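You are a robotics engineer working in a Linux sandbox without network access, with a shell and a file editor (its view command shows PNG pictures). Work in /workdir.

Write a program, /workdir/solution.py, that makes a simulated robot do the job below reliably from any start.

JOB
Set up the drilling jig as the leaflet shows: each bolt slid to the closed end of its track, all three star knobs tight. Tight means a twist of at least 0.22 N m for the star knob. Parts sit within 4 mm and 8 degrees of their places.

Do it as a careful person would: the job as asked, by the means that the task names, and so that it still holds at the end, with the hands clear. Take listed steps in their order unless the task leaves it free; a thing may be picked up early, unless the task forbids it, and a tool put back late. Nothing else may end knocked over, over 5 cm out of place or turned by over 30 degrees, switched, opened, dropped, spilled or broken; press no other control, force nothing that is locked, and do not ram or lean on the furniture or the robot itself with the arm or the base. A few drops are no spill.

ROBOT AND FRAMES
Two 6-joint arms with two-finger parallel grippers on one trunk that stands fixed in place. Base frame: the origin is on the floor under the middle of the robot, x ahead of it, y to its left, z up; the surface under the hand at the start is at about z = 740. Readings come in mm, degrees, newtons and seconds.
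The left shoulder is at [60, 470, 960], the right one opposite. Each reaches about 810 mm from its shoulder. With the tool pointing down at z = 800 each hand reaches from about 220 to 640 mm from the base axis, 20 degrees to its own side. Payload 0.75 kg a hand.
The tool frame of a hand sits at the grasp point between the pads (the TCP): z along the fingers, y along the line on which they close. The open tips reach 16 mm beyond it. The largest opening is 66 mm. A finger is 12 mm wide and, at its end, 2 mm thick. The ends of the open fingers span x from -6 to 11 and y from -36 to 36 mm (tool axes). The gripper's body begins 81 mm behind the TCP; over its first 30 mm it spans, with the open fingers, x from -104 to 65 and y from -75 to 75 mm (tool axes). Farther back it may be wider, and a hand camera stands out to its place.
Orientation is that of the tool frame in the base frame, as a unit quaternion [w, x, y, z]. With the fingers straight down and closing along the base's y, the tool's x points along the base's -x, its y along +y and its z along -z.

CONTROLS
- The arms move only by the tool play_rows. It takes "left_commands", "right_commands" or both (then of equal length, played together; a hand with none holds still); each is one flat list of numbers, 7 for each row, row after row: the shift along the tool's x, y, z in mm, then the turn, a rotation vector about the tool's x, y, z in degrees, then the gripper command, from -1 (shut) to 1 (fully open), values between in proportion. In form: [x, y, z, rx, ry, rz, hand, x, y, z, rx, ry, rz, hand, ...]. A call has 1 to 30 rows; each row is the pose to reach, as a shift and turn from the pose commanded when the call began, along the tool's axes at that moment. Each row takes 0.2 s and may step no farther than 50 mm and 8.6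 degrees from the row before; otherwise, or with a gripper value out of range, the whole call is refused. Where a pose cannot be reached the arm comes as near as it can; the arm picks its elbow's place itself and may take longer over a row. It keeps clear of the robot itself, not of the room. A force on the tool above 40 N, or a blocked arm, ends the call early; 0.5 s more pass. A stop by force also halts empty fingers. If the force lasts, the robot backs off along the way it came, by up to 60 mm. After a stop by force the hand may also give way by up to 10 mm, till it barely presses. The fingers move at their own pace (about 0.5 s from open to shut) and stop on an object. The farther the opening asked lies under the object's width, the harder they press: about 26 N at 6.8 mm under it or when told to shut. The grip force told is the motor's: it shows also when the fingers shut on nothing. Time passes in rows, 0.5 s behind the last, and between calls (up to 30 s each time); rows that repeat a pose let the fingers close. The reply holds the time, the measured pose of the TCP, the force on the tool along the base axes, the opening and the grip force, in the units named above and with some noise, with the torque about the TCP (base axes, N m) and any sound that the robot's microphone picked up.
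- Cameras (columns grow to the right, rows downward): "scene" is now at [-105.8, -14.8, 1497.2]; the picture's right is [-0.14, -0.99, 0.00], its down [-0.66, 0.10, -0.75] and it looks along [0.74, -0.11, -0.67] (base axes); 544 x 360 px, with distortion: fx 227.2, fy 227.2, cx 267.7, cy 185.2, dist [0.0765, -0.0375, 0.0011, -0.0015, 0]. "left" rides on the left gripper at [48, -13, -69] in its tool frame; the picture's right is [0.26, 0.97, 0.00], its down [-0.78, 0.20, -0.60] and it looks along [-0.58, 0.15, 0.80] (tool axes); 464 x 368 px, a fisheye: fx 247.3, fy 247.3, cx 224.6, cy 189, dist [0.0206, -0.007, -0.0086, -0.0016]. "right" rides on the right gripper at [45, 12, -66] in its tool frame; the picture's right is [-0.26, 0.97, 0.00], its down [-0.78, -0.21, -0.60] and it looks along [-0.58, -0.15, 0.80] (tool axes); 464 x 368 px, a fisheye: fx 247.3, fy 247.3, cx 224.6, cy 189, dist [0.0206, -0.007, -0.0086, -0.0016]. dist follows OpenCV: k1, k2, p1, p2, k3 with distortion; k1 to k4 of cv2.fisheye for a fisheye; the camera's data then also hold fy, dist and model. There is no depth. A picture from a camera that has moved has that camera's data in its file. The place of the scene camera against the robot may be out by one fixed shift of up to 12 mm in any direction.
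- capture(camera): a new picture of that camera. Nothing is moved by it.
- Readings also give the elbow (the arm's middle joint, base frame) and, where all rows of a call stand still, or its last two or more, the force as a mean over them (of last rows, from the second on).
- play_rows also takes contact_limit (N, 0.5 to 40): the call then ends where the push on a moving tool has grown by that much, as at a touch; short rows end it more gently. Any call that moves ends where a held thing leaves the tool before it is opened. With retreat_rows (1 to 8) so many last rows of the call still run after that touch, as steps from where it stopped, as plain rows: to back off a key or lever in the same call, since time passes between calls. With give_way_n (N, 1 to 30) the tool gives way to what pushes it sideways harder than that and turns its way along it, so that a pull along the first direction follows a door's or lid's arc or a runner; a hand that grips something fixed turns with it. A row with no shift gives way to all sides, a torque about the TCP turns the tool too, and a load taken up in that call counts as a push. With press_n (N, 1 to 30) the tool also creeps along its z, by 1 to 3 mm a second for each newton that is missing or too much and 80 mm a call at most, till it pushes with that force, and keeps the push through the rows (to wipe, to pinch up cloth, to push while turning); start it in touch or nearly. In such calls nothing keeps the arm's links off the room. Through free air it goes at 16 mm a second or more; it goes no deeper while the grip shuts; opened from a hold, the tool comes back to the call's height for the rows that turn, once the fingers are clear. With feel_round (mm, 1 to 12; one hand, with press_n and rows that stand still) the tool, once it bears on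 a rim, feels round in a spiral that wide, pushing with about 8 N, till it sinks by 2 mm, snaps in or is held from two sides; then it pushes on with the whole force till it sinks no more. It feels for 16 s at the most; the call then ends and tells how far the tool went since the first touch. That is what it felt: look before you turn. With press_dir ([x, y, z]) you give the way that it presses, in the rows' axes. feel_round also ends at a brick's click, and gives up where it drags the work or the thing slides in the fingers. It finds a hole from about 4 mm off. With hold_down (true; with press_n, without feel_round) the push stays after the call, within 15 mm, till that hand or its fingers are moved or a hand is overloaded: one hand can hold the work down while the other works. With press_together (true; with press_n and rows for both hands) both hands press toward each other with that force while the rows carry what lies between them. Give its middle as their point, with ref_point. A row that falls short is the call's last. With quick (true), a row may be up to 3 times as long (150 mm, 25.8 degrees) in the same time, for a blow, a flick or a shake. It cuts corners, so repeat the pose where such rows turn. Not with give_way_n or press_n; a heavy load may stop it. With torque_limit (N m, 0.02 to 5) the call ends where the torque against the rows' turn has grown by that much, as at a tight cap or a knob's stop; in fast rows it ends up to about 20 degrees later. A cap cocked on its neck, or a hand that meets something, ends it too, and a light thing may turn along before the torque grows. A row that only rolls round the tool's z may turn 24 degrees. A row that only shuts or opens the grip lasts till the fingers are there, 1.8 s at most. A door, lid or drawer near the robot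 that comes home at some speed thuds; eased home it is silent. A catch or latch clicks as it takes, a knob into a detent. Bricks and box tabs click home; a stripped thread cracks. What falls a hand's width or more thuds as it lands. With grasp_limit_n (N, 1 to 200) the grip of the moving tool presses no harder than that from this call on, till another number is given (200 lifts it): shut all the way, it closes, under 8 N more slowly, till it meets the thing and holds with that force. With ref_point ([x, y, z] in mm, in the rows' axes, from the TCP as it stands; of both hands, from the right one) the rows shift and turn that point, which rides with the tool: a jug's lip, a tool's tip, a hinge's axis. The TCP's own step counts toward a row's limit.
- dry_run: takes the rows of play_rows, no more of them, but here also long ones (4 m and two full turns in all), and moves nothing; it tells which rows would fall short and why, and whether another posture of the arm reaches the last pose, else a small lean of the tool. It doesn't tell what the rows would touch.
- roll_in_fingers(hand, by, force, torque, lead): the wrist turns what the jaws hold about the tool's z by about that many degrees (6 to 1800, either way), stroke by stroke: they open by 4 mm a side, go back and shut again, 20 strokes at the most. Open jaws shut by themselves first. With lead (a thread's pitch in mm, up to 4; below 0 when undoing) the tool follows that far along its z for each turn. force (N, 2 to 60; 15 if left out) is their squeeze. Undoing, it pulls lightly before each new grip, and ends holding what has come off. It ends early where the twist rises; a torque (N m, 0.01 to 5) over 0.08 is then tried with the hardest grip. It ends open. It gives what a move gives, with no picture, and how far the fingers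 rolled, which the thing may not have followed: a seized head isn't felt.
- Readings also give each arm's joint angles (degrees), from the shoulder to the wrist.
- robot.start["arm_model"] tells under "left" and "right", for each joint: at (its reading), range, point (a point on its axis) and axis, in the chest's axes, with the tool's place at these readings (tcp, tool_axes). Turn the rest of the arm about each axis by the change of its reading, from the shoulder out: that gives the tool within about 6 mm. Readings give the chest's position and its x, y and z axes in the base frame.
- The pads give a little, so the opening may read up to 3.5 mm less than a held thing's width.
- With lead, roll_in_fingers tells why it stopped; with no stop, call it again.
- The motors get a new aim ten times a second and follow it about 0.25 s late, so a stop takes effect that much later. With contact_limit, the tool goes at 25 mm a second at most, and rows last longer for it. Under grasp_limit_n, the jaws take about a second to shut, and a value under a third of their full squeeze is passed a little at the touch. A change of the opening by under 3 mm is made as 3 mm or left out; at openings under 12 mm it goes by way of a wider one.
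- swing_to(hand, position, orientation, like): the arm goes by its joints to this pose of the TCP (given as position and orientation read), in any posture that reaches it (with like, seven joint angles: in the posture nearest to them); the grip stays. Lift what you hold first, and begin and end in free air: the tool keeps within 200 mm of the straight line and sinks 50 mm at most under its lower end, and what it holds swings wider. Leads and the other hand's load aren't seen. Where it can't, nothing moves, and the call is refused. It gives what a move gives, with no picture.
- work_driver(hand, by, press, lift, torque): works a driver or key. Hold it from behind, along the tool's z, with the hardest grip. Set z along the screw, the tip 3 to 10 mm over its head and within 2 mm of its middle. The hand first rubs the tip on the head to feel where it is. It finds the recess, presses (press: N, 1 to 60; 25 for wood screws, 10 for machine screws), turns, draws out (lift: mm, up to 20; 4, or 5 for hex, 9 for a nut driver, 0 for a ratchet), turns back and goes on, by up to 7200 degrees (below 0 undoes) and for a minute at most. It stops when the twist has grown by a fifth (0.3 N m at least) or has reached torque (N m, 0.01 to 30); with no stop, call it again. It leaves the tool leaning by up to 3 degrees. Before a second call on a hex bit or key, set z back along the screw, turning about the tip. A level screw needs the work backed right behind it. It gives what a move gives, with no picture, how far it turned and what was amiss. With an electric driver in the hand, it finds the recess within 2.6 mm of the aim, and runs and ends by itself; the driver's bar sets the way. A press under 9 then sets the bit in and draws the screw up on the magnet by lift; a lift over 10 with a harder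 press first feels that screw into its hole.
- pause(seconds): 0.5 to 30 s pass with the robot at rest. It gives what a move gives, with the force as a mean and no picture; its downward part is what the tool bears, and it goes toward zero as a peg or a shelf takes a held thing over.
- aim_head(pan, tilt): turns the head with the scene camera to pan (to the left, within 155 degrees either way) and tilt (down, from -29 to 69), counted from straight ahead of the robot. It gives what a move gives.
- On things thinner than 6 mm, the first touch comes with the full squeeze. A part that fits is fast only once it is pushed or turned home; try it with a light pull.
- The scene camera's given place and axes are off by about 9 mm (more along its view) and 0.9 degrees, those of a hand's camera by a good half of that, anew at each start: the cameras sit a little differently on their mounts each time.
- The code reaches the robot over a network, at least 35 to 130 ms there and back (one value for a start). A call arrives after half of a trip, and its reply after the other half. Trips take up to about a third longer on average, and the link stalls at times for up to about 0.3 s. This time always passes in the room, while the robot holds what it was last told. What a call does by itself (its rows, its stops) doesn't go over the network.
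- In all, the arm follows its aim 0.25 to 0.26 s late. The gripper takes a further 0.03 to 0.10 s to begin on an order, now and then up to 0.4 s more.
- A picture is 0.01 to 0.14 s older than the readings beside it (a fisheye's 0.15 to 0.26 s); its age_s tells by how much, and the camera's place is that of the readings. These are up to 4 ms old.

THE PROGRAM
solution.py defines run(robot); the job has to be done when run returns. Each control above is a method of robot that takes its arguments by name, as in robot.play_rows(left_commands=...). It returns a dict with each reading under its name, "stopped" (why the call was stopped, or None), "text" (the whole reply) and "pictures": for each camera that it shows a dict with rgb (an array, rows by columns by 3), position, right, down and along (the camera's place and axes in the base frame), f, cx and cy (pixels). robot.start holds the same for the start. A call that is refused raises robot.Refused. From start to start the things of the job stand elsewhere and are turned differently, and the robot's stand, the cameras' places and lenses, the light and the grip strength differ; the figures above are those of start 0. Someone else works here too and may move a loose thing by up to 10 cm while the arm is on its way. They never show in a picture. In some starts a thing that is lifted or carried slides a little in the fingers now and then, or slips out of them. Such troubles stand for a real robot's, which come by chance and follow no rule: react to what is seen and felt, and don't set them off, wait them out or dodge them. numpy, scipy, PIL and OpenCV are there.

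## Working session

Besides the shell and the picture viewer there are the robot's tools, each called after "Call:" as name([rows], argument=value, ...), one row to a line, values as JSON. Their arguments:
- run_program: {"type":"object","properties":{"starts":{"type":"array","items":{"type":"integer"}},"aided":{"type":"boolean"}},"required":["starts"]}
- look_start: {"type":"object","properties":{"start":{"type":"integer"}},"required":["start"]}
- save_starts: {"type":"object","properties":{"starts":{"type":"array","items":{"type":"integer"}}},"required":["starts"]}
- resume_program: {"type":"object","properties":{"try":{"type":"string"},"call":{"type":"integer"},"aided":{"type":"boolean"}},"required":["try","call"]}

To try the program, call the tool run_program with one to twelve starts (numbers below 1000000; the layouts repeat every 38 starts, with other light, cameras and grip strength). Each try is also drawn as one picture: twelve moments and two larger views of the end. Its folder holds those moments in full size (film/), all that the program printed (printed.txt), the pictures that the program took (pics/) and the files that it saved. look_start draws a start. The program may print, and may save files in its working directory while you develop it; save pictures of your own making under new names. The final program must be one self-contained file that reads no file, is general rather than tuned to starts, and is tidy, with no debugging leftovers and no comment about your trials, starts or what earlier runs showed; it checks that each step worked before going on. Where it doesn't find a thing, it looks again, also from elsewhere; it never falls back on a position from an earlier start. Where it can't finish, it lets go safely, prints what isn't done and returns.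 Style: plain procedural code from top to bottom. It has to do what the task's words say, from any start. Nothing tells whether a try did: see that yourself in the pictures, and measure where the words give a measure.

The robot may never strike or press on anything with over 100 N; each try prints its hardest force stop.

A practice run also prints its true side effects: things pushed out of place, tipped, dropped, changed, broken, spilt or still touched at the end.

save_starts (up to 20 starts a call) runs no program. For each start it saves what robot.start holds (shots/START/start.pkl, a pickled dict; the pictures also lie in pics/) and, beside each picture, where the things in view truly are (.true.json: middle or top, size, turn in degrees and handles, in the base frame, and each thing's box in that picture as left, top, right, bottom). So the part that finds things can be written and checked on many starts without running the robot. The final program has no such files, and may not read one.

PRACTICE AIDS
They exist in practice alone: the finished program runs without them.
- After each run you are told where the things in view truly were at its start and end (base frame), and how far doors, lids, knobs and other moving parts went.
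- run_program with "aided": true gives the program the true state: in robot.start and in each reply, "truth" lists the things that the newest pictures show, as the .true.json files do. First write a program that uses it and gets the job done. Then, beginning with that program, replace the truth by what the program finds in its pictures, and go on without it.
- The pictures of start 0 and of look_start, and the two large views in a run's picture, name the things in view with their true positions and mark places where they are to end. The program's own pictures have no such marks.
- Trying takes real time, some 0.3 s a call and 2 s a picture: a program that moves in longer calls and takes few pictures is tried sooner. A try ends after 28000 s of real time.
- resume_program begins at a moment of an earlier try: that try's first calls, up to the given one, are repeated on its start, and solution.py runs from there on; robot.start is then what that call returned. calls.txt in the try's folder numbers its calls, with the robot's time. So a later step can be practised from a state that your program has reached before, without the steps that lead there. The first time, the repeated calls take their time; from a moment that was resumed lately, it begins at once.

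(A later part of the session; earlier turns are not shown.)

```bash
cd /workdir; cat src/j_fitting.py
```

```text
# ---------------------------------------------------------------- fitting the parts

PECKS = [(0, 0, 0), (0, 0, 0), (1.6, 0, 0), (-1.6, 0, 0), (0, 1.6, 0), (0, -1.6, 0), (0, 0, 0.9), (0, 0, -0.9)]
WIGGLE = np.r_[np.c_[circle(3, 8), np.tile([1, 1, -1, -1], 2)], np.zeros((1, 3))]


def see_jig(cell, view):
    """The pose of the base as one close view has it, and as the fence and the stop imply it once they are on."""
    jig = dict.fromkeys(('base', 'fence', 'stop'), see_base(cell, view))
    fence, stop = fitted(cell, 'fence'), fitted(cell, 'stop')
    if fence:
        spread, reaches = [1.2, 1.5, 0.4, 0.2, 0.2, 0.7], (5, 3, 2, 2)
        jig['base'] = refine([view], BASE, jig['base'], spread, reaches, screens=screens_of(cell))['pose']
        fit = refine([view], KINDS['fence'], jig['fence'] @ SEATS['fence'], spread, reaches, screens=screens_of(cell, fence))
        jig['fence'] = jig['stop'] = fit['pose'] @ inv(SEATS['fence'])
        say('   fence', gap(jig['base'] @ SEATS['fence'], fit['pose']), fit['match']); overlay(view, 'fence', fit['pose'])
    if stop:
        fit = refine([view], KINDS['stop'], jig['fence'] @ SEATS['stop'], [3, 1, 0.8, 0.5, 0.5, 2], (10, 7, 5, 3, 2, 2),
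                     screens=screens_of(cell, stop))
        if fit['match'] > 0.3:
            jig['stop'] = fit['pose'] @ inv(SEATS['stop'])
        say('   stop', gap(jig['fence'] @ SEATS['stop'], fit['pose']), fit['match']); overlay(view, 'stop', fit['pose'])
    return jig


def best_way(cell, arm, step):
    """The way of a step, with the held part turned to the twin that suits the arm and its camera best."""
    ways = step['way'] @ KINDS[step['kind']]['twins'][:, None]
    tools = cell['base'] @ ways @ arm['grip']
    cost = tool_costs(arm, tools, arm['span'] + 8, terrain(height_map(cell, others(cell)))).max(1)
    if not np.isfinite(cost.min()):
        raise Trouble(f"{step['name']} cannot be fitted as it is held")
    return ways[(cost + 2 * poor_view(ways[:, 0] @ arm['grip'], step['camera'])).argmin()]


def sight(cell, arm, step):
    """Look at the held part and the jig together; return the jig's pose as what bears the part implies it."""
    view = snap(arm)
    see_load(arm, view)
    return see_jig(cell, view)[step['on']]


def sink(arm, goal, point, height, stride=2.5):
    """Lower the held part to a height over the goal, with a wiggle where it is held up; tell whether it got there."""
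    wiggles = 0
    for _ in range(16):
        off = offset(tool(arm), goal, point)
        say('  sink', off, pressing(arm, point))
        if off[2] < height:
            return True
        if pressing(arm, point) < 1 + stride:
            trim(arm, goal, point, 2 * (height < 0 < off[2]) + (off[2] > 12))
            ease(arm, -min(stride, off[2] - height + 2) * UP)
        elif wiggles < 2:
            swivel(arm, point, WIGGLE)
            wiggles += 1
        else:
            break
    return False


def thread_on(cell, arm, step):
    """Lower the held part until it has passed the rim of its pocket or the tips of its bolts.

    Return the tool's pose at the seat, and the point of the tool that has to be lined up with it.
    """
    seat = best_way(cell, arm, step)[-1]
    go(cell, arm, cell['base'] @ shift(z=step['rim'] + 22) @ seat @ arm['grip'], rest=2)
    jig, middle = sight(cell, arm, step), step['leads'].mean(0)
    for x, y, yaw in PECKS:
        rim = shift(*spot(seat, *middle) + 0.7 * step['toward']) @ flat(x, y, yaw, step['rim']) @ shift(*-spot(seat, *middle)) @ seat
        poise(arm, jig @ shift(z=5.5) @ rim @ arm['grip'], spot(inv(arm['grip']), *middle))
        jig = sight(cell, arm, step)
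        goal, point = jig @ rim @ arm['grip'], spot(inv(arm['grip']), *middle)
        say(' hover', x, y, yaw, offset(tool(arm), goal, point))
        if norm(offset(tool(arm), goal, point)[:2]) < 3.5 and sink(arm, goal, point, -4.5):
            jig = sight(cell, arm, step)
            heights = apply(inv(jig @ rim) @ arm['load']['pose'], step['leads'])[:, 2]
            say(' leads', heights, gap(jig @ seat, arm['load']['pose']))
            if heights.max() < -1.8:
                return jig @ shift(*1.5 * step['toward']) @ seat @ arm['grip'], spot(inv(arm['grip']), *middle)
        ease(arm, (10 + pressing(arm, point)) * UP)
    raise Trouble(f"{step['name']} does not go on")


def lay_in(cell, arm, step):
    """Lower the insert into its pocket, or the fence or the stop over the bolts."""
    for _ in range(3):
        goal, point = thread_on(cell, arm, step)
        sink(arm, goal, point, 2.2, 5)
        if offset(tool(arm), goal, point)[2] < 4.5:
            step['part'] = arm['load']
            let_go(arm, arm['span'] + 10, 'fitted')
            step['part']['pose'] = nearest_twin(step['kind'], cell['base'] @ step['seat'], step['part']['pose'])
            return
    raise Trouble(f"{step['name']} does not go down to its seat")


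def see_fitted(cell, view, part, guesses, shifts, spread):
    """Find a fitted part among some guessed poses and shifts."""
    fit = search([view], KINDS[part['kind']], guesses, shifts, 1.2, spread, 4, (8, 6, 4, 3, 2, 2), screens_of(cell, part))
    overlay(view, part['kind'], fit['pose'])
    return fit


def give_up_on(cell, step, fit, reason):
    """Take a part that is not in its place for a loose or a lost one, so that the step is begun anew."""
    if fit['match'] > 0.5:
        step['part'].update(pose=fit['pose'], state='loose')
    else:
        lose(cell, step['part'])
    step['part'] = None
    raise Trouble(f"{step['name']} {reason}")


def check_seat(cell, step):
    """See that a part lies flat on its seat."""
    view = look_at(cell, centre(step['part']), 190)[1]
    seat = see_jig(cell, view)[step['on']] @ step['seat']
    fit = see_fitted(cell, view, step['part'], [seat], np.zeros((1, 3)), [3, 3, 3, 3, 3, 3])
    off = gap(seat, fit['pose'])
    say(' seat', off, fit['match'])
    if fit['match'] < 0.25 or abs(off[2]) > 3.5 or norm(off[3:5]) > 5 or norm(off[:2]) > 9:
        give_up_on(cell, step, fit, 'does not lie on its seat')


# ---------------------------------------------------------------- the bolts

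NOSE, LIGHT_GRIP, TIPPED = shift(y=11), 2.5, 8.5
SHAKE = np.array([[1 / 3, 0.8, 2], [2 / 3, 0, -2], [1, -0.8, 2], [1, 0, -2], [1, 0, 0]])


def see_standing(cell, arm, guess, reach, angle):
    """Find a bolt that stands on the base, within some reach and angle of a guess."""
    view = snap(arm)
    base = see_base(cell, view)
    pose = base @ flat(*spot(inv(base) @ guess, z=20)[:2], heading(inv(base) @ guess), BASE_TOP)
    poses = [pose @ turn('z', yaw) for yaw in span(angle, angle / 5)]
    fit = search([view], KINDS['bolt'], poses, lattice(span(reach, 1), span(reach, 1), [0]), 1.2,
                 [2, 2, 0.1, 1, 0.5, angle / 2], 4, (6, 4, 3, 2, 2))
    say(' stood', gap(pose, fit['pose']), fit['match'], 'w', arm['width']); overlay(view, 'bolt', fit['pose'])
    return fit['pose'] if fit['match'] > 0.25 else pose


def stand_up(cell, arm, step):
    """Stand the held bolt on the base and grip it anew: it is then upright, its head has been seen, and the base tells its height."""
    stand, bolt = step['way'][0], arm['load']
    go(cell, arm, shift(z=18) @ cell['base'] @ stand @ arm['grip'], rest=2)
    view = snap(arm)
    see_load(arm, view)
    goal = see_base(cell, view) @ stand @ arm['grip']
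    glide(arm, shift(z=4) @ goal, step=6, rest=1)
    lower(arm, goal, spot(inv(arm['grip'])), -7)
    relieve(arm)
    bolt.update(pose=tool(arm) @ inv(arm['grip']), state='loose')
    arm['load'] = None
    set_fingers(arm, 44)
    bolt['pose'] = see_standing(cell, arm, bolt['pose'], 4, 25)
    glide(arm, bolt['pose'] @ arm['hold'], step=4, rest=1)
    trim(arm, bolt['pose'] @ arm['hold'], (PAD_X, 0, 10), 2)
    set_fingers(arm, 0)
    if not holding(arm):
        raise Trouble('the bolt has fallen over')
    arm['load'], bolt['state'] = bolt, 'held'
    bolt['pose'] = see_standing(cell, arm, bolt['pose'], 2, 1)
    arm['grip'] = inv(bolt['pose']) @ tool(arm)


def nose_at(gate, pose, arm):
    """How far the front of the held bolt's head is beside, inside and above a track's mouth, and how it is turned."""
    return gap(gate, pose @ inv(arm['grip']) @ NOSE)[[0, 1, 2, 5]]


def jog(arm, gate, way, side, ahead, yaw):
    """Move the lightly held bolt a little along the mouth's axes, by the arm and by the wrist, and shake it."""
    moves = SHAKE[:, :1] * [side, ahead, yaw] + np.insert(SHAKE[:, 1:], 1, 0, 1)
    feed(arm, spot(inv(arm['grip']) @ NOSE), gate[:3, :3] @ way, moves @ turn('z', heading(gate))[:3, :3].T, grasp_limit_n=LIGHT_GRIP)


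def feed_in(arm, gate, until, level):
    """Lean the head on the end of its track, let it down until it slips in, and follow it with the wrist.

    The base may slide rather than hold the head up, so above a level the head is let down in any case.
    """
    depth, halts = -99, 0
    log = []
    for _ in range(24):
        before = depth
        _, depth, height, _ = nose_at(gate, tool(arm), arm)
        side, aim, _, yaw = nose_at(gate, slack(arm), arm)
        log.append('%.1f/%.1f(%.1f,%.1f)' % (depth, height, aim - depth, arm['width']))
        descend = height > level or (2 < before and depth < min(before + 0.6, 5) and height > -2)
        halts = halts + 1 if depth < before + 0.3 and not descend else 0
        if depth > until or halts > 3 or arm['width'] > TIPPED:
            break
        ahead = min(depth + 2.6, 6 if height > level + 0.7 else 99) - aim
        jog(arm, gate, -UP * descend * np.clip(0.5 + (height - level) / 5, 0.5, 1.2), -0.7 * side, ahead, -yaw)
    say(' FEED', *log)


def follow_on(arm, gate):
    """Carry the bolt some way along its track once the head is in."""
    log = []
    for _ in range(8):
        _, depth, height, _ = nose_at(gate, tool(arm), arm)
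        side, aim, _, yaw = nose_at(gate, slack(arm), arm)
        log.append('%.1f/%.1f(%.1f,%.1f)' % (depth, height, aim - depth, arm['width']))
        if depth > 25 or arm['width'] > TIPPED:
            break
        jog(arm, gate, [0, np.clip(5 + depth - aim, 0, 5), -np.clip(height, -1, 1) / 2], -0.7 * side, 0, -yaw)
    say(' FOLLOW', *log)


def see_mouth(cell, arm, step):
    return see_jig(cell, snap(arm))[step['on']] @ step['way'][-1] @ NOSE


def work_in(cell, arm, step, gate, level):
    """Feed the bolt in, with a look now and then at how far it has really got; tell whether it is in."""
    depth = 0
    for _ in range(6):
        if depth < 9.5:
            feed_in(arm, gate, 11.5 + depth / 6, level)
        else:
            follow_on(arm, gate)
        gate = see_mouth(cell, arm, step)
        _, depth, height, _ = nose_at(gate, tool(arm), arm)
        say(' NOSE', nose_at(gate, tool(arm), arm))
        depth, level = depth - 1.3 * max(arm['width'] - 7.2, 0), min(height - 0.7, level)
        if depth > 19 or arm['width'] > TIPPED or (depth < 9.5 and height < -1.7):
            break
    return depth > 14 and abs(height) < 5.5


def back_out(cell, arm, step):
    """Draw the bolt out of the mouth again; tell whether it came free."""
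    gate = cell['base'] @ step['way'][-1] @ NOSE
    for _ in range(3):
        for _ in range(8):
            depth = nose_at(gate, tool(arm), arm)[1]
            side, aim, _, yaw = nose_at(gate, slack(arm), arm)
            if depth < -4:
                break
            jog(arm, gate, [0, -np.clip(6 + aim - depth, 0, 6), 0], -0.7 * side, 0, -yaw)
        gate = see_mouth(cell, arm, step)
        say(' BACK', nose_at(gate, tool(arm), arm))
        if nose_at(gate, tool(arm), arm)[1] < -1:
            set_fingers(arm, 0)
            return holding(arm)
    return False


def enter_track(cell, arm, step):
    """Slip a bolt's head into the open end of its track."""
    twin = inv(step['way'][0]) @ best_way(cell, arm, step)[0]
    arm.update(grip=twin @ arm['grip'], hold=twin @ arm['hold'])
    for level in (0.3, -0.3, 0.8, 0, -0.6, 0.5):
        stand_up(cell, arm, step)
        gate, carry = cell['base'] @ step['way'][-1] @ NOSE, turn('x', -1.5) @ inv(NOSE) @ arm['grip']
        point = spot(inv(carry))
        go(cell, arm, gate @ shift(0, -4, 19) @ carry)
        poise(arm, gate @ shift(0, -4, 8) @ carry, point)
        gate = see_mouth(cell, arm, step)
        trim(arm, gate @ shift(y=-2) @ carry, point)
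        lower(arm, gate @ carry, point, level + 3)
        trim(arm, gate @ shift(y=0.5) @ carry, point, 1)
        try:
            inside = work_in(cell, arm, step, gate, level)
        except Trouble:
            inside = False
        if inside or not back_out(cell, arm, step):
            step['part'] = arm['load']
            let_go(arm, 24, 'fitted')
            return
    raise Trouble(f"{step['name']} does not enter its track")


def find_in_track(cell, arm, step):
    """See how far a bolt in its track is from the closed end, looking from elsewhere too if it does not show at once."""
    seat, bolt, view = step['seat'], step['part'], snap(arm)
    guess, track = spot(inv(cell['base'] @ seat) @ bolt['pose'])[1], np.arange(2, 8 - step['length'], -3)
    for next_look in (guess, track[-1], track.mean(), None):
        jig = see_jig(cell, view)[step['on']]
        screens = screens_of(cell, bolt) + [planes @ inv(cell['base']) for planes in BASE['solids']]
        for places, needed in ((track[np.abs(track - guess) < 10], 0.22), (track, 0.38)):
            fit = max((refine([view], KINDS['bolt'], jig @ seat @ shift(y=y), [0.7, 2, 0.7, 2.5, 1, 1], (5, 3, 2, 2), screens=screens)
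                       for y in places), key=lambda fit: fit['across'][1])
            say(' in track', gap(jig @ seat, fit['pose']), fit['across'][1]); overlay(view, 'bolt', fit['pose'])
            if fit['across'][1] > needed:
                y = spot(inv(jig @ seat) @ fit['pose'])[1]
                bolt['pose'] = cell['base'] @ seat @ shift(y=y)
                return -y
        if next_look is not None:
            view = look_at(cell, spot(cell['base'] @ seat, 0, next_look, 20), 170, arm, spot(view['eye']))[1]
    give_up_on(cell, step, {'match': 0}, 'is not in its track')


def push_home(cell, step):
    """Push a bolt along its track, low on its shank and with the inside of one finger, so that it cannot bind."""
    seat, bolt = step['seat'], step['part']
    left = norm(spot(bolt['pose']) - spot(cell['base'] @ seat))
    land = terrain(height_map(cell, others(cell, bolt)))
    costs = np.array([pushing_costs(cell[side], step, cell['base'], left + 8, land) for side in SIDES])
    costs += [[0.5 * (norm(spot(tool(cell[side])) - spot(bolt['pose'])) > 150)] for side in SIDES]
    a, k = np.unravel_index(costs.argmin(), costs.shape)
    say('push', a, costs.min(), 180 - tilt(PUSHES[k]))
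    if not np.isfinite(costs[a, k]):
        raise Trouble(f"{step['name']} cannot be reached")
    arm = cell[list(SIDES)[a]]

    def at(to_go, height=0):
        return jig @ seat @ shift(0, -to_go, height) @ PUSHES[k]

    for attempt in range(5):
        jig, arm['opening'] = cell['base'], PUSH_OPENING
        go(cell, arm, at(left + 10, 38), rest=2)
        left = find_in_track(cell, arm, step)
        if left < 1.2 + 0.35 * attempt:
            return
        jig, arm['opening'] = cell['base'], PUSH_OPENING
        if norm(spot(tool(arm)) - spot(at(left + 10, 38))) > 15:
            go(cell, arm, at(left + 10, 38), rest=2)
            jig = see_jig(cell, snap(arm))[step['on']]
        poise(arm, at(left + 9, 0.5), (0, 0, 16))
        for to_go in np.linspace(left, 4, 2 + int(left / 45)):
            glide(arm, at(to_go), step=7, rest=1)
        jig = see_jig(cell, snap(arm))[step['on']]
        for to_go in (0, -2, -3):
            trim(arm, at(to_go), (0, 0, 16), 1)
        glide(arm, at(8, 2), step=8)
        bolt['pose'], left = cell['base'] @ seat, 0
    raise Trouble(f"{step['name']} does not reach the end of its track")


# ---------------------------------------------------------------- the knobs

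ROLL_LIMIT, TWIST, KNOB_OPENING = 166.0, 0.33, 56.0
KNOB_HOLD = shift(z=KNOB_HEIGHT + 1) @ DOWN


def start_knob(cell, arm, step):
    """Set a knob on its bolt and, pressing lightly, turn it as far as the wrist goes, so that the thread takes."""
    goal, point = thread_on(cell, arm, step)
    ease(arm, -np.clip(offset(aimed(arm), goal, point)[2] - 4.5, 0, 4) * UP)
    say(' pressing', offset(tool(arm), goal, point), pressing(arm, point), arm['q'][5])
    roll(arm, ROLL_LIMIT)
    step['part'] = arm['load']
    step['part'].update(pose=tool(arm) @ inv(arm['grip']), state='fitted')
    arm['load'] = None
    set_fingers(arm, KNOB_OPENING)


def see_knob(cell, view, step, reach):
    """Look for a knob on its bolt, within some reach of the track's end; return the fit, the seat and the height over it."""
    jig = see_jig(cell, view)
    seat = jig[step['on']] @ step['seat']
    guesses = [seat @ shift(z=z) @ turn('z', yaw) for z in (0, 3.5, 7) for yaw in range(0, 60, 6)]
    shifts = np.outer(np.arange(0, -reach, -2), seat[:3, :3] @ step['toward'])
    fit = see_fitted(cell, view, step['part'], guesses, shifts, belief(seat, (0, 0, 30), [2, 2, 3, 1.5, 1.5, 8]))
    off = gap(seat, fit['pose'])
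    say(' knob', off, fit['match'], gap(jig[step['track']] @ step['seat'], fit['pose'])[:2])
    fit['on bolt'] = fit['match'] > 0.3 and abs(np.cross(off[:3], step['toward'])[2]) < 6 and off[2] < 11
    if fit['on bolt']:
        step['part']['pose'] = fit['pose']
    return fit, jig[step['track']] @ step['seat'], off[2]


def face_jig(cell, arm):
    """Turn the hand so that its camera looks toward the middle of the jig."""
    turns = np.arange(-ROLL_LIMIT, ROLL_LIMIT, 10)
    tools = inv(cell['base']) @ tool(arm) @ np.array([turn('z', angle - arm['q'][5]) for angle in turns])
    roll(arm, turns[(turns / 1000 - tools[:, :2, 0] @ unit(tools[0, :2, 3])).argmin()])


def return_to_knob(cell, step):
    """See whether a knob sits on its bolt, and bring an open hand over it."""
    eye = None
    for second_look in (False, True):
        view = look_at(cell, spot(cell['base'] @ step['seat'], z=25), 170, None, eye)[1]
        fit, eye = see_knob(cell, view, step, 40)[0], spot(view['eye'])
        if fit['on bolt']:
            break
        if second_look:
            give_up_on(cell, step, fit, 'is not on its bolt')
    holds = flat(*spot(fit['pose'])[:2], 0, spot(step['seat'])[2] + TABLE) @ KINDS['knob']['twins'] @ KNOB_HOLD
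    arm = min((cell[side] for side in SIDES), key=lambda arm: strain(arm, holds).min())
    if not np.isfinite(strain(arm, holds).min()):
        raise Trouble(f"{step['name']} cannot be reached")
    arm['opening'] = KNOB_OPENING
    go(cell, arm, shift(z=25) @ holds[strain(arm, holds).argmin()], rest=2)
    return arm


def tighten(cell, step):
    """Turn a knob stroke by stroke until it is tight, drawing its bolt toward the closed end all the while."""
    knob = step['part']
    arm = min((cell[side] for side in SIDES), key=lambda arm: norm(spot(tool(arm)) - centre(knob)))
    if norm(spot(tool(arm)) - spot(knob['pose'] @ KNOB_HOLD)) > 15:
        arm = return_to_knob(cell, step)
    tight, idle, loosened, toward = False, [], 0, cell['base'][:3, :3] @ step['toward']
    for _ in range(20):
        face_jig(cell, arm)
        fit, seat, height = see_knob(cell, snap(arm), step, 7 + norm((spot(knob['pose']) - spot(cell['base'] @ step['seat']))[:2]))
        if not fit['on bolt']:
            raise Trouble(f"{step['name']} is not seen under the hand")
        to_go = (spot(seat) - spot(knob['pose'])) @ toward
        if tight and height < 3 and to_go < 2.2 + 0.6 * loosened:
            let_go(arm, KNOB_OPENING)
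            return
        axis = spot(knob['pose'], z=30) + np.clip(to_go + 0.7, 0.7, 3.5) * toward
        holds = flat(*axis[:2], heading(knob['pose']), seat[2, 3] + 1) @ KINDS['knob']['twins'] @ KNOB_HOLD
        angles = joints_for(arm, holds)[:, 5]
        first = (np.where(np.abs(angles) < ROLL_LIMIT, angles if tight else -angles, -999)).argmax()
        idle.append(abs(roll(arm, angles[first])))
        if norm(offset(tool(arm), holds[first], (0, 0, 8)) * [1, 1, 1, 2, 2, 0]) > 4:
            glide(arm, holds[first], step=6, rest=1)
        trim(arm, holds[first], (0, 0, 8), 2)
        say('  hold', offset(tool(arm), holds[first], (0, 0, 8)), 'to go', to_go, 'idle', idle[-1])
        set_fingers(arm, 0)
        if arm['width'] < 30:
            raise Trouble(f"{step['name']} is not between the fingers")
        if tight:
            roll(arm, angles[first] - 150)
            tight, loosened = False, loosened + 1
        else:
            twist = roll(arm, ROLL_LIMIT - 25, 21 if height > 2 else 13, torque_limit=0.18) - np.median(idle)
            say('  stroke', arm['q'][5], twist, arm['width'])
            for k in range(9 * bool(arm['reply']['stopped'])):
                twist = roll(arm, min(arm['aim'][5] + 4, ROLL_LIMIT + 4), rest=2) - np.median(idle)
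                say('  twist', arm['q'][5], twist, arm['width'])
                if twist > TWIST + 0.05 or (k > 2 and twist < 0.1):
                    break
            tight = twist > TWIST
        set_fingers(arm, KNOB_OPENING)
    raise Trouble(f"{step['name']} does not get tight")
```

```bash
cd /workdir; cat src/i_base.py src/k_steps.py src/z_run.py; cat x8.py devtail.py
```

```text
# ---------------------------------------------------------------- drawing the base within reach

def handles(cell):
    """Where the base can be pinched: beside a track with a finger in its slot, or in front of the empty pocket."""
    found = [grip for s in (-1, 1) for y in span(60, 20) - 15
             for grip in pinches((s * 129, y, BASE_TOP - 4), (90, 270), span(40, 10), 13, 55.5, 0.6)]
    if not any(part['state'] == 'fitted' for part in cell['parts']):
        found += pinches((POCKET[0], -84, BASE_TOP - 4), (0, 180), span(30, 10), 12, 52)
    return tuple(map(np.array, zip(*found)))


def drag_base(cell, target):
    """Slide the base toward a pose, by the handle at which it has least tendency to swing.

    A side that hangs over the table's edge catches on it, so that side is raised to go back.
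    """
    grips, openings, extra = handles(cell)
    way = np.array([cell['base']] + between(cell['base'], target, 2))
    x, y, *_, spin = gap(cell['base'], target)
    levers, gyration = spot(grips)[:, :2], 95.0
    swing = gyration ** 2 * np.radians(spin) - (levers[:, 0] * y - levers[:, 1] * x)
    tools, land = way[:, None] @ grips, terrain(height_map(cell, others(cell), False))
    extra = extra + (swing / 5000) ** 2 + ((180 - tilt(tools[0])) / 35) ** 2
    extra += np.maximum(4 - clearance(land, tools, gripper_points(openings), GRIPPER[:, 4]).min(0), 0)
    overhang = cell['edge'] - apply(way[::len(way) - 1], BASE['bodies'][0])[..., 0].min(1)
    raised = overhang[0] > max(overhang[1] + 3, 10)
    extra += raised * (tools[0, :, 0, 3] - tools[0, :, 0, 3].min()) / 25
    costs = np.array([strain(cell[side], tools).max(0) + extra for side in SIDES])
    a, k = np.unravel_index(costs.argmin(), costs.shape)
    if costs[a, k] > HOPELESS:
        if np.hypot(x, y) + abs(spin) < 20:
            raise Trouble('the base cannot be drawn nearer')
        return drag_base(cell, way[1])
    arm = cell[list(SIDES)[a]]
    arm['opening'] = openings[k]
    go(cell, arm, reachable(arm, tools[0, k] @ shift(z=-45)), rest=2)
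    base = see_base(cell, snap(arm))
    if norm(gap(way[0], base)) > 15:
        return
    goal = base @ grips[k]
    poise(arm, shift(z=9) @ goal, (0, 0, 14))
    trim(arm, goal, (0, 0, 14), 1)
    ease(arm, -(offset(tool(arm), goal, (0, 0, 14))[2] + 2) * UP, rest=2)
    set_fingers(arm, 0)
    if arm['width'] > openings[k] - 25:
        count = 2 + int((np.hypot(x, y) + 3 * abs(spin)) / 7)
        path = [shift(z=11 if raised else -2) @ pose for pose in [base] * 4 + between(base, target, count)]
        drive(arm, joints_for(arm, np.array(path + [shift(z=-2) @ target]) @ grips[k]), False, rest=2)
        move_base(cell, tool(arm) @ inv(grips[k]))
    let_go(arm, openings[k])
    see_base(cell, look_at(cell, spot(cell['base'], z=BASE_TOP), 200, arm)[1])
    swept = inv(np.array(between(base, cell['base'], 6)))
    for part in others(cell):
        beyond = np.abs(apply(swept @ part['pose'], KINDS[part['kind']]['corners'])[..., :2]) - [150, 100]
        if part['state'] == 'loose' and not on_base(cell, part) and beyond.max(-1).min() < -3:
            lose(cell, part)
    take_stock(cell)


def arrange_base(cell, steps):
    """Slide the base until the steps that remain, and above all the next one, are comfortably within reach."""
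    for attempt in range(6):
        if steps[0]['kind'] != 'insert' and work_cost(cell, steps[:1], cell['base']) < 3:
            break
        target, moving, staying = better_place(cell, steps)
        if staying < moving + 1 + attempt + 1.5 * cell['vain drags']:
            break
        try:
            drag_base(cell, target)
        except Trouble:
            cell['vain drags'] += 1
            raise


# ---------------------------------------------------------------- the leaflet's steps

def steps_of_leaflet():
    """The steps in their order.

    Each has a name, a kind of part, what bears that part, a routine that places it and one that finishes and checks it.
    In the base's frame it has the part's seat, the poses through which the hand takes the part, the direction
    toward the closed end of the track concerned, and the side of the hand from which its camera sees the jig best.
    A part from above meets a rim or a bolt's tip with its leading points, at some height over its seat.
    """
    def step(name, kind, on, routines, seat, way, toward, camera, **more):
        return dict(more, name=name, kind=kind, on=on, place=routines[0], finish=routines[1], seat=seat, way=np.array(way),
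                    toward=np.r_[toward, 0.0], camera=np.array(camera), part=None, done=False)

    def laid(name, kind, on, seat, toward, camera, rim, leads):
        return step(name, kind, on, (lay_in, check_seat), seat, [shift(z=rim + 15) @ seat, seat], toward, camera, rim=rim, leads=leads)

    def bolt(name, on, seat, length, stand, camera):
        way = [flat(*stand, heading(seat), BASE_TOP), seat @ shift(y=-length - 10), seat @ shift(y=-length)]
        return step(name, 'bolt', on, (enter_track, push_home), seat, way, seat[:2, 1], camera, length=length)

    def knob(name, on, track, seat, toward):
        return step(name, 'knob', on, (start_knob, tighten), seat, [shift(z=29) @ seat, seat], toward,
                    (0.6 * np.sign(seat[0, 3]), 0), rim=14, leads=np.zeros((1, 3)), track=track)

    sides = (('first', -TRACK_X), ('second', TRACK_X))
    return [laid('the insert', 'insert', 'base', shift(*POCKET, BASE_TOP - POCKET_DEPTH), (0, 0), (0, -0.3), 10, box(-25, 25, -25, 25, 0, 0)),
            *[bolt(f'the {name} bolt', 'base', shift(x, BOLT_Y, BASE_TOP - TRACK_DEPTH), BOLT_Y + 111, (1.28 * x, -72), (x / 100, 0))
              for name, x in sides],
            laid('the fence', 'fence', 'base', SEATS['fence'], (0, 1), (0, 0), 32, lattice([-TRACK_X, TRACK_X], [FENCE_HOLE], [0])),
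            *[knob(f'the {name} knob', 'fence', 'base', shift(x, BOLT_Y, BASE_TOP + FLANGE_TOP), (0, 1)) for name, x in sides],
            bolt('the third bolt', 'fence', SEATS['stop'] @ shift(z=-TRACK_DEPTH) @ turn('z', 90), 161 - THIRD_BOLT_X, (129, -35), (0, 1)),
            laid('the stop', 'stop', 'fence', SEATS['stop'], (-1, -1), (-0.4, 0), 32, np.zeros((1, 3))),
            knob('the third knob', 'stop', 'fence', SEATS['stop'] @ shift(z=STOP_PLATE), (-1, 0))]


# ---------------------------------------------------------------- the job

def get_bearings(cell):
    """Learn how the cameras and arms are off, and where the large things lie."""
    for side in SIDES:
        park(cell[side])
        set_fingers(cell[side], FULL_WIDTH)
        for _ in range(4):
            if find_mount(cell[side]):
                break
            roll(cell[side], cell[side]['q'][5] + 30)
        cell[side]['errors'] = np.zeros(9)
    cell['robot'].aim_head(pan=0, tilt=52)
    before = in_scene(look_over(cell), BASE, (490, 40, TABLE), range(0, 360, 6))['pose']
    cell.update({'base': before, 'rough base': np.r_[before[:2, 3], heading(before)], 'sightings': []})
    for side in SIDES:
        calibrate(cell, cell[side], 4)
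        park(cell[side])
    scene = look_over(cell)
    after = in_scene(scene, BASE, spot(before), heading(before) + span(6, 3))['pose']
    say('scene twice', gap(before, after))
    if norm(gap(before, after)[[0, 1, 5]]) > 8:
        raise Trouble('the base has been moved')
    find_large_things(cell, dict(scene, eye=shift(*spot(cell['base']) - spot(after)) @ scene['eye']))


def free_hands(cell):
    """Put back what a hand still holds, and draw the hands up."""
    for arm in (cell[side] for side in SIDES):
        if arm['load'] and not holding(arm):
            arm['load']['pose'] = tool(arm) @ inv(arm['grip'])
            lose(cell, arm['load'])
            arm['load'] = None
        if arm['load']:
            set_down(cell, arm, arm['origin'])
        elif tool(arm)[2, 3] < TABLE + 130:
            let_go(arm, min(arm['width'] + 12, FULL_WIDTH))


def regain_bearings(cell):
    """Find the base again after a trouble."""
    try:
        see_jig(cell, look_at(cell, spot(cell['base'], z=BASE_TOP), 230)[1])
    except Trouble:
        make_room(cell, None)
        move_base(cell, in_scene(look_over(cell), BASE, spot(cell['base']), heading(cell['base']) + span(60, 6))['pose'])
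        see_jig(cell, look_at(cell, spot(cell['base'], z=BASE_TOP), 200)[1])


def doubt_bolts(cell, steps):
    """Have the bolts checked once more that a trouble may have shifted, unless something lies over them."""
    covers = widen(height_map(cell, [part for part in others(cell) if part['state'] == 'loose'], False), 8)
    for step in [step for step in steps if step['part']][::-1]:
        if step['kind'] != 'bolt' or height_at(covers, centre(step['part'])) > centre(step['part'])[2]:
            break
        step['done'] = False


def do_step(cell, step):
    for part in others(cell):
        if step['part'] is None and step['kind'] == part['kind'] == 'bolt' and tilt(part['pose']) < 15:
            x, y, z = spot(inv(cell['base'] @ step['seat']), *centre(part))
            if abs(x) < 4 and -step['length'] < y < 5 and 12 < z < 26:
                step['part'], part['state'] = part, 'fitted'
    if step['part'] is None:
        step['place'](cell, fetch(cell, step), step)
    step['finish'](cell, step)
    step['done'] = True


def run(robot):
    cell = {'robot': robot, 'parts': [], 'fixtures': {}, 'last seen': [], 'false leads': [], 'vain searches': 0, 'vain drags': 0}
    cell.update({side: new_arm(robot, side) for side in SIDES})
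    steps = steps_of_leaflet()
    work(cell, steps)


def work(cell, steps):
    for _ in range(16):
        try:
            if 'edge' in cell:
                free_hands(cell)
                regain_bearings(cell)
            else:
                get_bearings(cell)
            take_stock(cell)
            doubt_bolts(cell, steps)
            for k, step in enumerate(steps):
                if not step['done']:
                    arrange_base(cell, steps[k:])
                    do_step(cell, step)
            break
        except (Trouble, cell['robot'].Refused) as trouble:
            print('Trouble:', trouble)
    for _ in range(3):
        try:
            free_hands(cell)
            make_room(cell, None)
            break
        except (Trouble, cell['robot'].Refused) as trouble:
            print('Trouble:', trouble)
    undone = [step['name'] for step in steps if not step['done']]
    print('Not done: ' + ', '.join(undone) if undone else 'The jig is set up.')
def rel_truth(cell):
    b=true_of('jig base',spot(cell['base']))
    if not b: return
    for flip in (0,180):
        B=flat(*b['centre'][:2],b['yaw']+flip)
        if abs(wrap(heading(B)-heading(cell['base'])))<90: break
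    say('   true',*['%s %s %d %d;'%(t['name'].split()[1],np.round(p).astype(int),round(wrap(t['yaw']-heading(B))),t['tilt']) for t in DEV['truth'] for p in [spot(inv(B),*t['centre'])] if t['name'] in NAMES.values() and abs(p[0])<170 and abs(p[1])<130])
def _d0(cell,step): checkpoint(cell,'%d'%DEV['n']); say('STEP',step['name'])
spy('do_step',lambda r,m,cell,step: rel_truth(cell),_d0)
def _f(r,m,cell,step): checkpoint(cell,'%d'%DEV['n'])
spy('fetch',_f)
def _su(r,m,cell,arm,step):
    tb=true_of('track bolt',spot(tool(arm))); tB=true_of('jig base',spot(cell['base']))
    if tb and tB: say(' yerr',wrap(tb['yaw']-tB['yaw']-heading(inv(cell['base'])@tool(arm)@inv(arm['grip'])),90),'tilt',tb['tilt'],'at',spot(inv(arm['grip']),z=15),'lean',180-tilt(tool(arm)),'elbow',arm['q'][2],'head',heading(inv(cell['base'])@tool(arm)))
spy('stand_up',_su)
_print=print
def print(*a,**k):
    _print(*a,**k)
    if not k: say('PRINT',*a)
_work=work
def work(cell,steps):
    cell['steps']=steps
    try: _work(cell,steps)
    except Exception: say('CRASH',traceback.format_exc())
    say('cpu',time.process_time()-DEV['t0'])
_run=run
def run(robot): _run(Logged(robot))


# ================= development hooks
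import pickle, os, sys, time, json, traceback
np.set_printoptions(precision=1, suppress=True, linewidth=200)
DEV = {'n': 0, 'views': None, 'truth': {}, 'log': None, 't0': time.process_time(), 'clock': 0, 'cell': None}
def say(*a):
    with open('notes.txt', 'a') as f: f.write(' '.join(['[%d %.0fs]' % (DEV['n'], DEV['clock'])] + [str(round(float(x), 2) if isinstance(x, (float, np.floating)) else x) for x in a]) + '\n')
class Logged:
    def __init__(s, robot):
        s.r = robot; s.start = robot.start; s.Refused = robot.Refused
        DEV['log'] = open('log.pkl', 'wb'); DEV['views'] = open('views.pkl', 'wb'); DEV['last'] = robot.start
        DEV['truth'] = robot.start.get('truth')
    def __getattr__(s, name):
        def call(**k):
            DEV['n'] += 1
            r = getattr(s.r, name)(**k)
            if r.get('truth') is not None and name == 'capture': DEV['truth'] = r['truth']
            DEV['clock'] = r.get('clock', DEV['clock'])
            pickle.dump((DEV['n'], name, k, {a: b for a, b in r.items() if a != 'pictures'}), DEV['log']); DEV['log'].flush()
            if r.get('stopped') or r.get('heard'): say('  <%s>' % name, (r.get('stopped') or '').split(';')[0], r.get('heard') or '')
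            return r
        return call
def keep_view(view, **more):
    v = {k: x for k, x in view.items() if k not in ('slopes', 'tone', 'free', 'legible')}
    view['n'] = DEV['n']; v.update(more, n=DEV['n'], truth=DEV['truth'], tag=DEV.get('tag'))
    pickle.dump(v, DEV['views']); DEV['views'].flush()
    return view
_snap, _look_over = snap, look_over
def snap(arm): return keep_view(_snap(arm), side=arm['side'], mount=arm['mount'], width=arm['width'], errors=arm['errors'])
def look_over(cell): return keep_view(_look_over(cell), side='scene')
def strip(cell):
    robot = cell.pop('robot'); keep = {s: (cell[s].pop('robot'), cell[s].pop('reply')) for s in SIDES}
    steps = cell['steps']; cell['steps'] = [(t['part'], t['done']) for t in steps]
    data = pickle.dumps((DEV['n'], cell)); cell['steps'] = steps
    cell['robot'] = robot; cell.setdefault('vain drags',0)
    for s in SIDES: cell[s]['robot'], cell[s]['reply'] = keep[s]
    return data
def checkpoint(cell, name):
    open('ck_%s.pkl' % name, 'wb').write(strip(cell)); say('checkpoint', name, 'cpu %.0f' % (time.process_time() - DEV['t0']))
def restore(robot, path):
    DEV['n'], cell = pickle.load(open('/workdir/runs/' + path, 'rb')); cell['robot'] = robot
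    for side in SIDES: cell[side].update(robot=robot, reply=robot.start); cell[side].setdefault('adrift',False)
    steps = steps_of_leaflet()
    for t, (part, done) in zip(steps, cell['steps']): t.update(part=part, done=done)
    cell['steps'] = steps
    return cell
def overlay(view, kind, pose):
    with open('fits.pkl', 'ab') as f: pickle.dump((view['n'], kind, pose), f)
def spy(name, after=None, before=None):
    inner = globals()[name]
    def outer(*a, **k):
        memo = before(*a, **k) if before else None
        r = inner(*a, **k)
        if after: after(r, memo, *a, **k)
        return r
    globals()[name] = outer
def true_of(name, near):
    c = [t for t in DEV['truth'] or [] if t['name'] == name]
    return min(c, key=lambda t: norm(np.array(t['centre']) - near)) if c else None
NAMES = {'bolt': 'track bolt', 'knob': 'star knob', 'stop': 'fence stop', 'insert': 'backing insert', 'fence': 'jig fence'}
def _refine_spy(r, m, *a, **k): DEV['fit'] = r
spy('refine', _refine_spy)
def _b(r, m, cell, view): say(' base', gap(m, r), 'm', DEV['fit']['match']); overlay(view, 'base', r)
def _l(r, m, cell, view, part): say(' loose', part['kind'], r, centre(part), 'moved', gap(m, part['pose']), 'm', part['match'], 'tilt', tilt(part['pose'])); overlay(view, part['kind'], part['pose'])
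spy('see_loose', _l, lambda cell, view, part: part['pose'])
def _h(r, m, arm, view): say(' load', arm['load']['kind'], 'w', arm['width'], 'moved', gap(m, arm['grip']), 'm', DEV['fit']['match']); overlay(view, arm['load']['kind'], arm['load']['pose'])
spy('see_load', _h, lambda arm, view: arm['grip'])
def _t0(cell, move):
    t = move['part']['pose'] @ KINDS[move['part']['kind']]['twins'][move['twin']] @ KINDS[move['part']['kind']]['grips'][move['grip']]
    say('take', move['part']['kind'], move['arm']['side'], 'cost', move['cost'], 'grip', move['grip'], 'lean', 180 - tilt(t), 'to', None if move['stage'] is None else (spot(move['stage']), round(float(tilt(move['stage'])))))
spy('take', lambda r, m, cell, move: say(' took', r, 'w', move['arm']['width']), _t0)
spy('drag_base', lambda r, m, cell, t: say(' dragged to', spot(cell['base']), heading(cell['base'])), lambda cell, t: say('drag', spot(cell['base']), heading(cell['base']), '->', spot(t), heading(t)))
spy('better_place', lambda r, m, *a: say('place cost', r[1], 'staying', r[2]))
spy('gather', lambda r, m, cell, views: say('parts', ' '.join('%s %.2f' % (p['kind'][:2], p['match']) for p in cell['parts'])))
```

```bash
cd /workdir; cat src/a_geometry.py; grep -n "LATE\|take\|PRINT" runs/035_start12/notes.txt | sed -n 1,60p | cut -c1-200
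```

```text
"""Set up the drilling jig: insert, two bolts, fence, two knobs, third bolt, stop, third knob.

Lengths are in mm and angles in degrees. A pose is a 4 x 4 matrix in the room's frame.
"""
import cv2
import numpy as np
from numpy.linalg import inv, norm
from scipy.optimize import least_squares
from scipy.spatial import ConvexHull
from scipy.spatial.transform import Rotation

TABLE = 740.0
SIDES = {'left': 1, 'right': -1}
UP = np.array([0.0, 0.0, 1.0])
DOWN = np.diag([-1.0, 1.0, -1.0, 1.0])


class Trouble(Exception):
    """A step did not go as planned."""


# ---------------------------------------------------------------- poses

def shift(x=0.0, y=0.0, z=0.0):
    pose = np.eye(4)
    pose[:3, 3] = x, y, z
    return pose


def turn(axis, degrees):
    i, j = {'x': (1, 2), 'y': (2, 0), 'z': (0, 1)}[axis]
    pose = np.eye(4)
    pose[i, i] = pose[j, j] = np.cos(np.radians(degrees))
    pose[j, i] = np.sin(np.radians(degrees))
    pose[i, j] = -pose[j, i]
    return pose


def nudge(step):
    """The pose given by a shift and a rotation vector."""
    pose = shift(*step[:3])
    pose[:3, :3] = cv2.Rodrigues(np.radians(np.asarray(step[3:], float)))[0]
    return pose


def gap(start, end):
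    """Shift and rotation vector from one pose to another, along the first one's axes."""
    step = inv(start) @ end
    return np.r_[step[:3, 3], Rotation.from_matrix(step[:3, :3]).as_rotvec(degrees=True)]


def between(start, end, count):
    """Evenly spaced poses along the straight way, without the first."""
    step = gap(start, end)
    return [start @ nudge(step * k / count) for k in range(1, count + 1)]


def apply(pose, points):
    return np.asarray(points, float) @ np.swapaxes(pose[..., :3, :3], -1, -2) + pose[..., None, :3, 3]


def spot(pose, x=0.0, y=0.0, z=0.0):
    return pose[..., :3, :] @ np.array([x, y, z, 1.0])


def unit(vectors):
    return vectors / (norm(vectors, axis=-1, keepdims=True) + 1e-9)


def heading(pose):
    return np.degrees(np.arctan2(pose[..., 1, 0], pose[..., 0, 0]))


def tilt(pose):
    return np.degrees(np.arccos(np.clip(pose[..., 2, 2], -1, 1)))


def wrap(angle, period=360.0):
    return (angle + period / 2) % period - period / 2


def flat(x, y, yaw, z=TABLE):
    return shift(x, y, z) @ turn('z', yaw)


def lattice(*axes):
    return np.stack(np.meshgrid(*axes, indexing='ij'), -1).reshape(-1, len(axes)).astype(float)


def span(half, step):
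    return np.arange(-half, half + step / 2, step)


# ---------------------------------------------------------------- arm kinematics

ELBOW_OFFSET, UPPER_ARM, FOREARM, HAND = 59.5, 300.0, 300.0, 199.75
JOINT_LOW = np.array([-120, -60, 33, -150, 14, -168])
JOINT_HIGH = np.array([120, 68, 150, 150, 116, 168])


def shoulder(side):
    return np.array([60.0, 470.0 * SIDES[side], 960.0])


def forward(side, q):
    """The tool's pose at six joint angles."""
    return (shift(*shoulder(side)) @ turn('z', q[0]) @ turn('y', q[1]) @ shift(ELBOW_OFFSET, 0, UPPER_ARM)
            @ turn('y', q[2]) @ shift(z=FOREARM) @ turn('z', q[3]) @ turn('y', q[4]) @ turn('z', q[5])
            @ shift(z=HAND))


def inverse(side, poses):
    """The joint angles for one tool pose or a stack of them; out of reach the elbow comes out straight."""
    x, y, z = np.moveaxis(spot(poses, z=-HAND) - shoulder(side), -1, 0)
    upper, out = np.hypot(ELBOW_OFFSET, UPPER_ARM), np.hypot(x, y)
    far, slope, swing = np.hypot(out, z), np.arctan2(out, z), np.arctan2(y, x)
    lift = slope - np.arccos(np.clip((upper ** 2 + far ** 2 - FOREARM ** 2) / (2 * upper * far), -1, 1))
    lift -= np.arctan2(ELBOW_OFFSET, UPPER_ARM)
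    pitch = slope + np.arccos(np.clip((FOREARM ** 2 + far ** 2 - upper ** 2) / (2 * FOREARM * far), -1, 1))
    cs, ss, cp, sp = np.cos(swing), np.sin(swing), np.cos(pitch), np.sin(pitch)
    axes = np.array([[cs * cp, ss * cp, -sp], [-ss, cs, 0 * cs], [cs * sp, ss * sp, cp]])
    wrist = np.einsum('ik...,...kj->ij...', axes, poses[..., :3, :3])
    return np.degrees(np.stack([swing, lift, pitch - lift, np.arctan2(wrist[1, 2], wrist[0, 2]),
                                np.arccos(np.clip(wrist[2, 2], -1, 1)), np.arctan2(wrist[2, 1], -wrist[2, 0])], -1))


def true_pose(side, errors, q):
    """The tool's pose once six joint offsets and a shift of the shoulder are allowed for."""
    return shift(*errors[6:]) @ forward(side, q + errors[:6])


def joints_for(arm, poses):
    return inverse(arm['side'], shift(*-arm['errors'][6:]) @ poses) - arm['errors'][:6]


def strain(arm, poses):
    """How awkward tool poses are for an arm: 0 is easy, infinite is out of reach. A stretched elbow is worst."""
    q = joints_for(arm, poses)
    margin = np.minimum(q - JOINT_LOW, JOINT_HIGH - q)
    cost = np.maximum(1 - margin / [10, 6, 20, 70, 20, 40], 0) ** 2 @ [1, 1, 6, 1, 1, 1]
    return np.where((margin > 0).all(-1), cost, np.inf)


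12:[68 169s] take insert right cost 0.0 grip 3 lean 2.28 to None
36:[100 209s] take bolt left cost 0.0 grip 9 lean 0.41 to None
63:[179 310s] take bolt left cost 4.12 grip 14 lean 10.47 to (array([355., -40., 766.]), 0)
67:[193 341s] take bolt right cost 0.0 grip 9 lean 0.0 to None
94:[256 422s] take fence right cost 0.01 grip 10 lean 1.43 to None
186:[378 550s] take knob left cost 0.48 grip 0 lean 0.75 to None
258:[487 736s] take knob left cost 5.3 grip 1 lean 14.5 to (array([375., -20., 766.]), 0)
262:[499 760s] take knob right cost 0.69 grip 0 lean 0.0 to None
337:[612 939s] take bolt left cost 7.45 grip 67 lean 35.76 to (array([355., -30., 766.]), 0)
338:[615 955s]   LATE [-1.8  1.4  1.5  4.6 -2.6 -0.3] [-0.5  1.  -0.7  1.2  0.3 -0.3] 30
340:[617 956s]   LATE [ -1.    7.7  -0.3  15.9  -0.9 -12.1] [-2.3  2.4  0.8  3.  -1.7 -0.6] 4
341:[617 956s] PRINT Trouble: the left arm did not get where it was sent
346:[623 971s] take bolt left cost 8.08 grip 67 lean 38.5 to (array([345., -30., 766.]), 0)
347:[625 982s]   LATE [-4.   3.7  0.2  8.  -2.2 -0.6] [ 0.2 -0.1 -0.   0.  -0.3 -0.7] 30
348:[625 982s] PRINT Trouble: the left arm did not get where it was sent
353:[631 997s] take bolt left cost 8.08 grip 67 lean 38.5 to (array([345., -30., 766.]), 0)
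354:[633 1008s]   LATE [-3.9  3.5  0.2  8.  -2.4  0.4] [ 0.2  0.1 -0.4 -0.1 -0.1 -0.7] 30
355:[633 1008s] PRINT Trouble: the left arm did not get where it was sent
360:[638 1022s] take bolt left cost 8.08 grip 67 lean 38.5 to (array([345., -30., 766.]), 0)
361:[640 1033s]   LATE [-3.6  0.9  0.9  5.4 -1.8  2.6] [ 0.5  0.3 -0.6 -0.  -0.3  0.1] 30
362:[640 1033s] PRINT Trouble: the left arm did not get where it was sent
367:[646 1048s] take bolt left cost 8.08 grip 67 lean 38.5 to (array([345., -30., 766.]), 0)
368:[648 1059s]   LATE [-3.4  0.6  0.6  4.2 -2.   3.5] [ 0.2  0.3 -0.5  0.1 -0.2 -0.2] 30
369:[648 1059s] PRINT Trouble: the left arm did not get where it was sent
370:[650 1061s]   LATE [ -0.   -7.8  -0.3 -10.6   2.3  13.1] [0. 0. 0. 0. 0. 0.] 6
371:[650 1061s] PRINT Trouble: the left arm did not get where it was sent
376:[656 1076s] take bolt left cost 8.08 grip 67 lean 38.5 to (array([345., -30., 766.]), 0)
377:[658 1088s]   LATE [-3.7  3.2  0.4  6.7 -2.  -0.1] [ 0.2  0.2 -0.2  0.1 -0.  -0.7] 30
378:[658 1088s] PRINT Trouble: the left arm did not get where it was sent
383:[663 1102s] take bolt left cost 8.08 grip 67 lean 38.5 to (array([345., -30., 766.]), 0)
384:[665 1113s]   LATE [-4.2  2.7  0.2  8.7 -2.7 -0.9] [ 0.9  0.2 -0.  -0.6 -0.4  0.2] 30
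385:[665 1113s] PRINT Trouble: the left arm did not get where it was sent
390:[671 1128s] take bolt left cost 8.08 grip 67 lean 38.5 to (array([345., -30., 766.]), 0)
391:[673 1138s]   LATE [-4.   3.9  0.1  7.9 -2.  -0.7] [ 0.2 -0.3  0.   0.3 -0.2 -1. ] 30
392:[673 1138s] PRINT Trouble: the left arm did not get where it was sent
397:[679 1153s] take bolt left cost 8.08 grip 67 lean 38.5 to (array([345., -30., 766.]), 0)
398:[681 1164s]   LATE [-3.4  1.3  0.6  4.9 -2.3  2.4] [ 0.5  0.1 -0.4 -0.1  0.1 -0.5] 30
399:[681 1164s] PRINT Trouble: the left arm did not get where it was sent
400:[683 1166s]   LATE [-0.  -7.7 -0.5 -9.5  2.3 11.9] [0. 0. 0. 0. 0. 0.] 6
401:[683 1166s] PRINT Trouble: the left arm did not get where it was sent
406:[688 1180s] take bolt left cost 8.08 grip 67 lean 38.5 to (array([345., -30., 766.]), 0)
407:[690 1191s]   LATE [-4.   3.7  0.1  8.3 -2.1  0.2] [-0.1  0.4  0.4  0.3 -0.8 -1. ] 30
408:[690 1191s] PRINT Trouble: the left arm did not get where it was sent
413:[696 1206s] take bolt left cost 8.08 grip 67 lean 38.5 to (array([345., -30., 766.]), 0)
414:[698 1217s]   LATE [-4.9  4.6 -0.8  9.4 -2.2 -0.9] [ 0.9 -0.6  0.8 -0.7 -0.8 -0.8] 30
415:[698 1217s] PRINT Trouble: the left arm did not get where it was sent
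420:[704 1232s] take bolt left cost 8.08 grip 67 lean 38.5 to (array([345., -30., 766.]), 0)
421:[706 1243s]   LATE [-4.   3.3  0.2  8.6 -2.5 -0.4] [ 0.4 -0.1 -0.  -0.1  0.1 -0.7] 30
422:[706 1243s] PRINT Trouble: the left arm did not get where it was sent
427:[711 1257s] take bolt left cost 8.08 grip 67 lean 38.5 to (array([345., -30., 766.]), 0)
428:[713 1268s]   LATE [-4.3  3.5 -0.4  7.4 -2.2  0.1] [ 0.6 -0.1  0.2 -0.5 -0.1 -0.4] 30
429:[713 1268s] PRINT Trouble: the left arm did not get where it was sent
434:[719 1283s] take bolt left cost 8.08 grip 67 lean 38.5 to (array([345., -30., 766.]), 0)
435:[721 1294s]   LATE [-3.4  2.5  1.1  7.9 -2.2 -0.8] [ 0.4  0.3 -0.7  0.2 -0.1 -0. ] 30
436:[721 1294s] PRINT Trouble: the left arm did not get where it was sent
437:[725 1305s] PRINT Not done: the third bolt, the stop, the third knob
```

```bash
cd /workdir; cat t33.py; python t33.py 035_start12 605 626 left | cut -c1-220
```

```text
from off import *
# commanded minus measured joints
run,a,b,s=sys.argv[1],int(sys.argv[2]),int(sys.argv[3]),sys.argv[4]
np.set_printoptions(precision=2)
L=records(f'runs/{run}/log.pkl'); cmd=None
st=pickle.load(open('shots/%d/start.pkl'%(int(run.split('start')[1])%38),'rb')); cmd=read_pose(st,s)
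for n,name,k,r in L:
    if s+'_commands' in k:
        rows=np.reshape(k[s+'_commands'],(-1,7)); cmd=cmd@nudge(rows[-1,:6])
        if r['stopped']: cmd=read_pose(r,s)
        if a<=n<=b: q=inverse(s,read_pose(r,s)); print(n,len(rows),q,inverse(s,cmd)-q,r[s+'_width'])
615 30 [-57.25  17.9  132.71  75.31  33.57  50.81] [-2.38  3.27  1.18  6.01 -2.41 -0.77] 27.5
617 4 [-57.24  18.02 132.76  75.27  33.5   50.92] [ -3.37  10.93   0.16  19.16  -2.73 -12.94] 27.5
618 1 [-57.26  18.11 132.97  76.16  33.3   50.39] [ -3.36  10.83  -0.05  18.27  -2.53 -12.41] 39.4
619 6 [-57.54  10.86 132.71  65.16  36.09  63.83] [ -3.34   9.17   0.56  16.94  -5.27 -11.25] 39.4
620 30 [ -6.01 -12.35 123.16   5.24  68.21  12.84] [-7.68  8.85 -1.91  4.35 -7.06 -0.02] 39.4
621 4 [  0.57 -13.33 123.11  -0.12  70.35   3.7 ] [-8.74  9.06 -1.53  4.61 -7.43 -0.1 ] 39.4
625 30 [-57.01  17.07 134.31  76.38  35.99  44.44] [ -7.06  15.73   0.01  28.11  -3.7  -14.92] 27.5
626 1 [-57.06  17.08 134.36  75.95  35.79  44.98] [ -7.01  15.71  -0.04  28.53  -3.5  -15.45] 39.4
```

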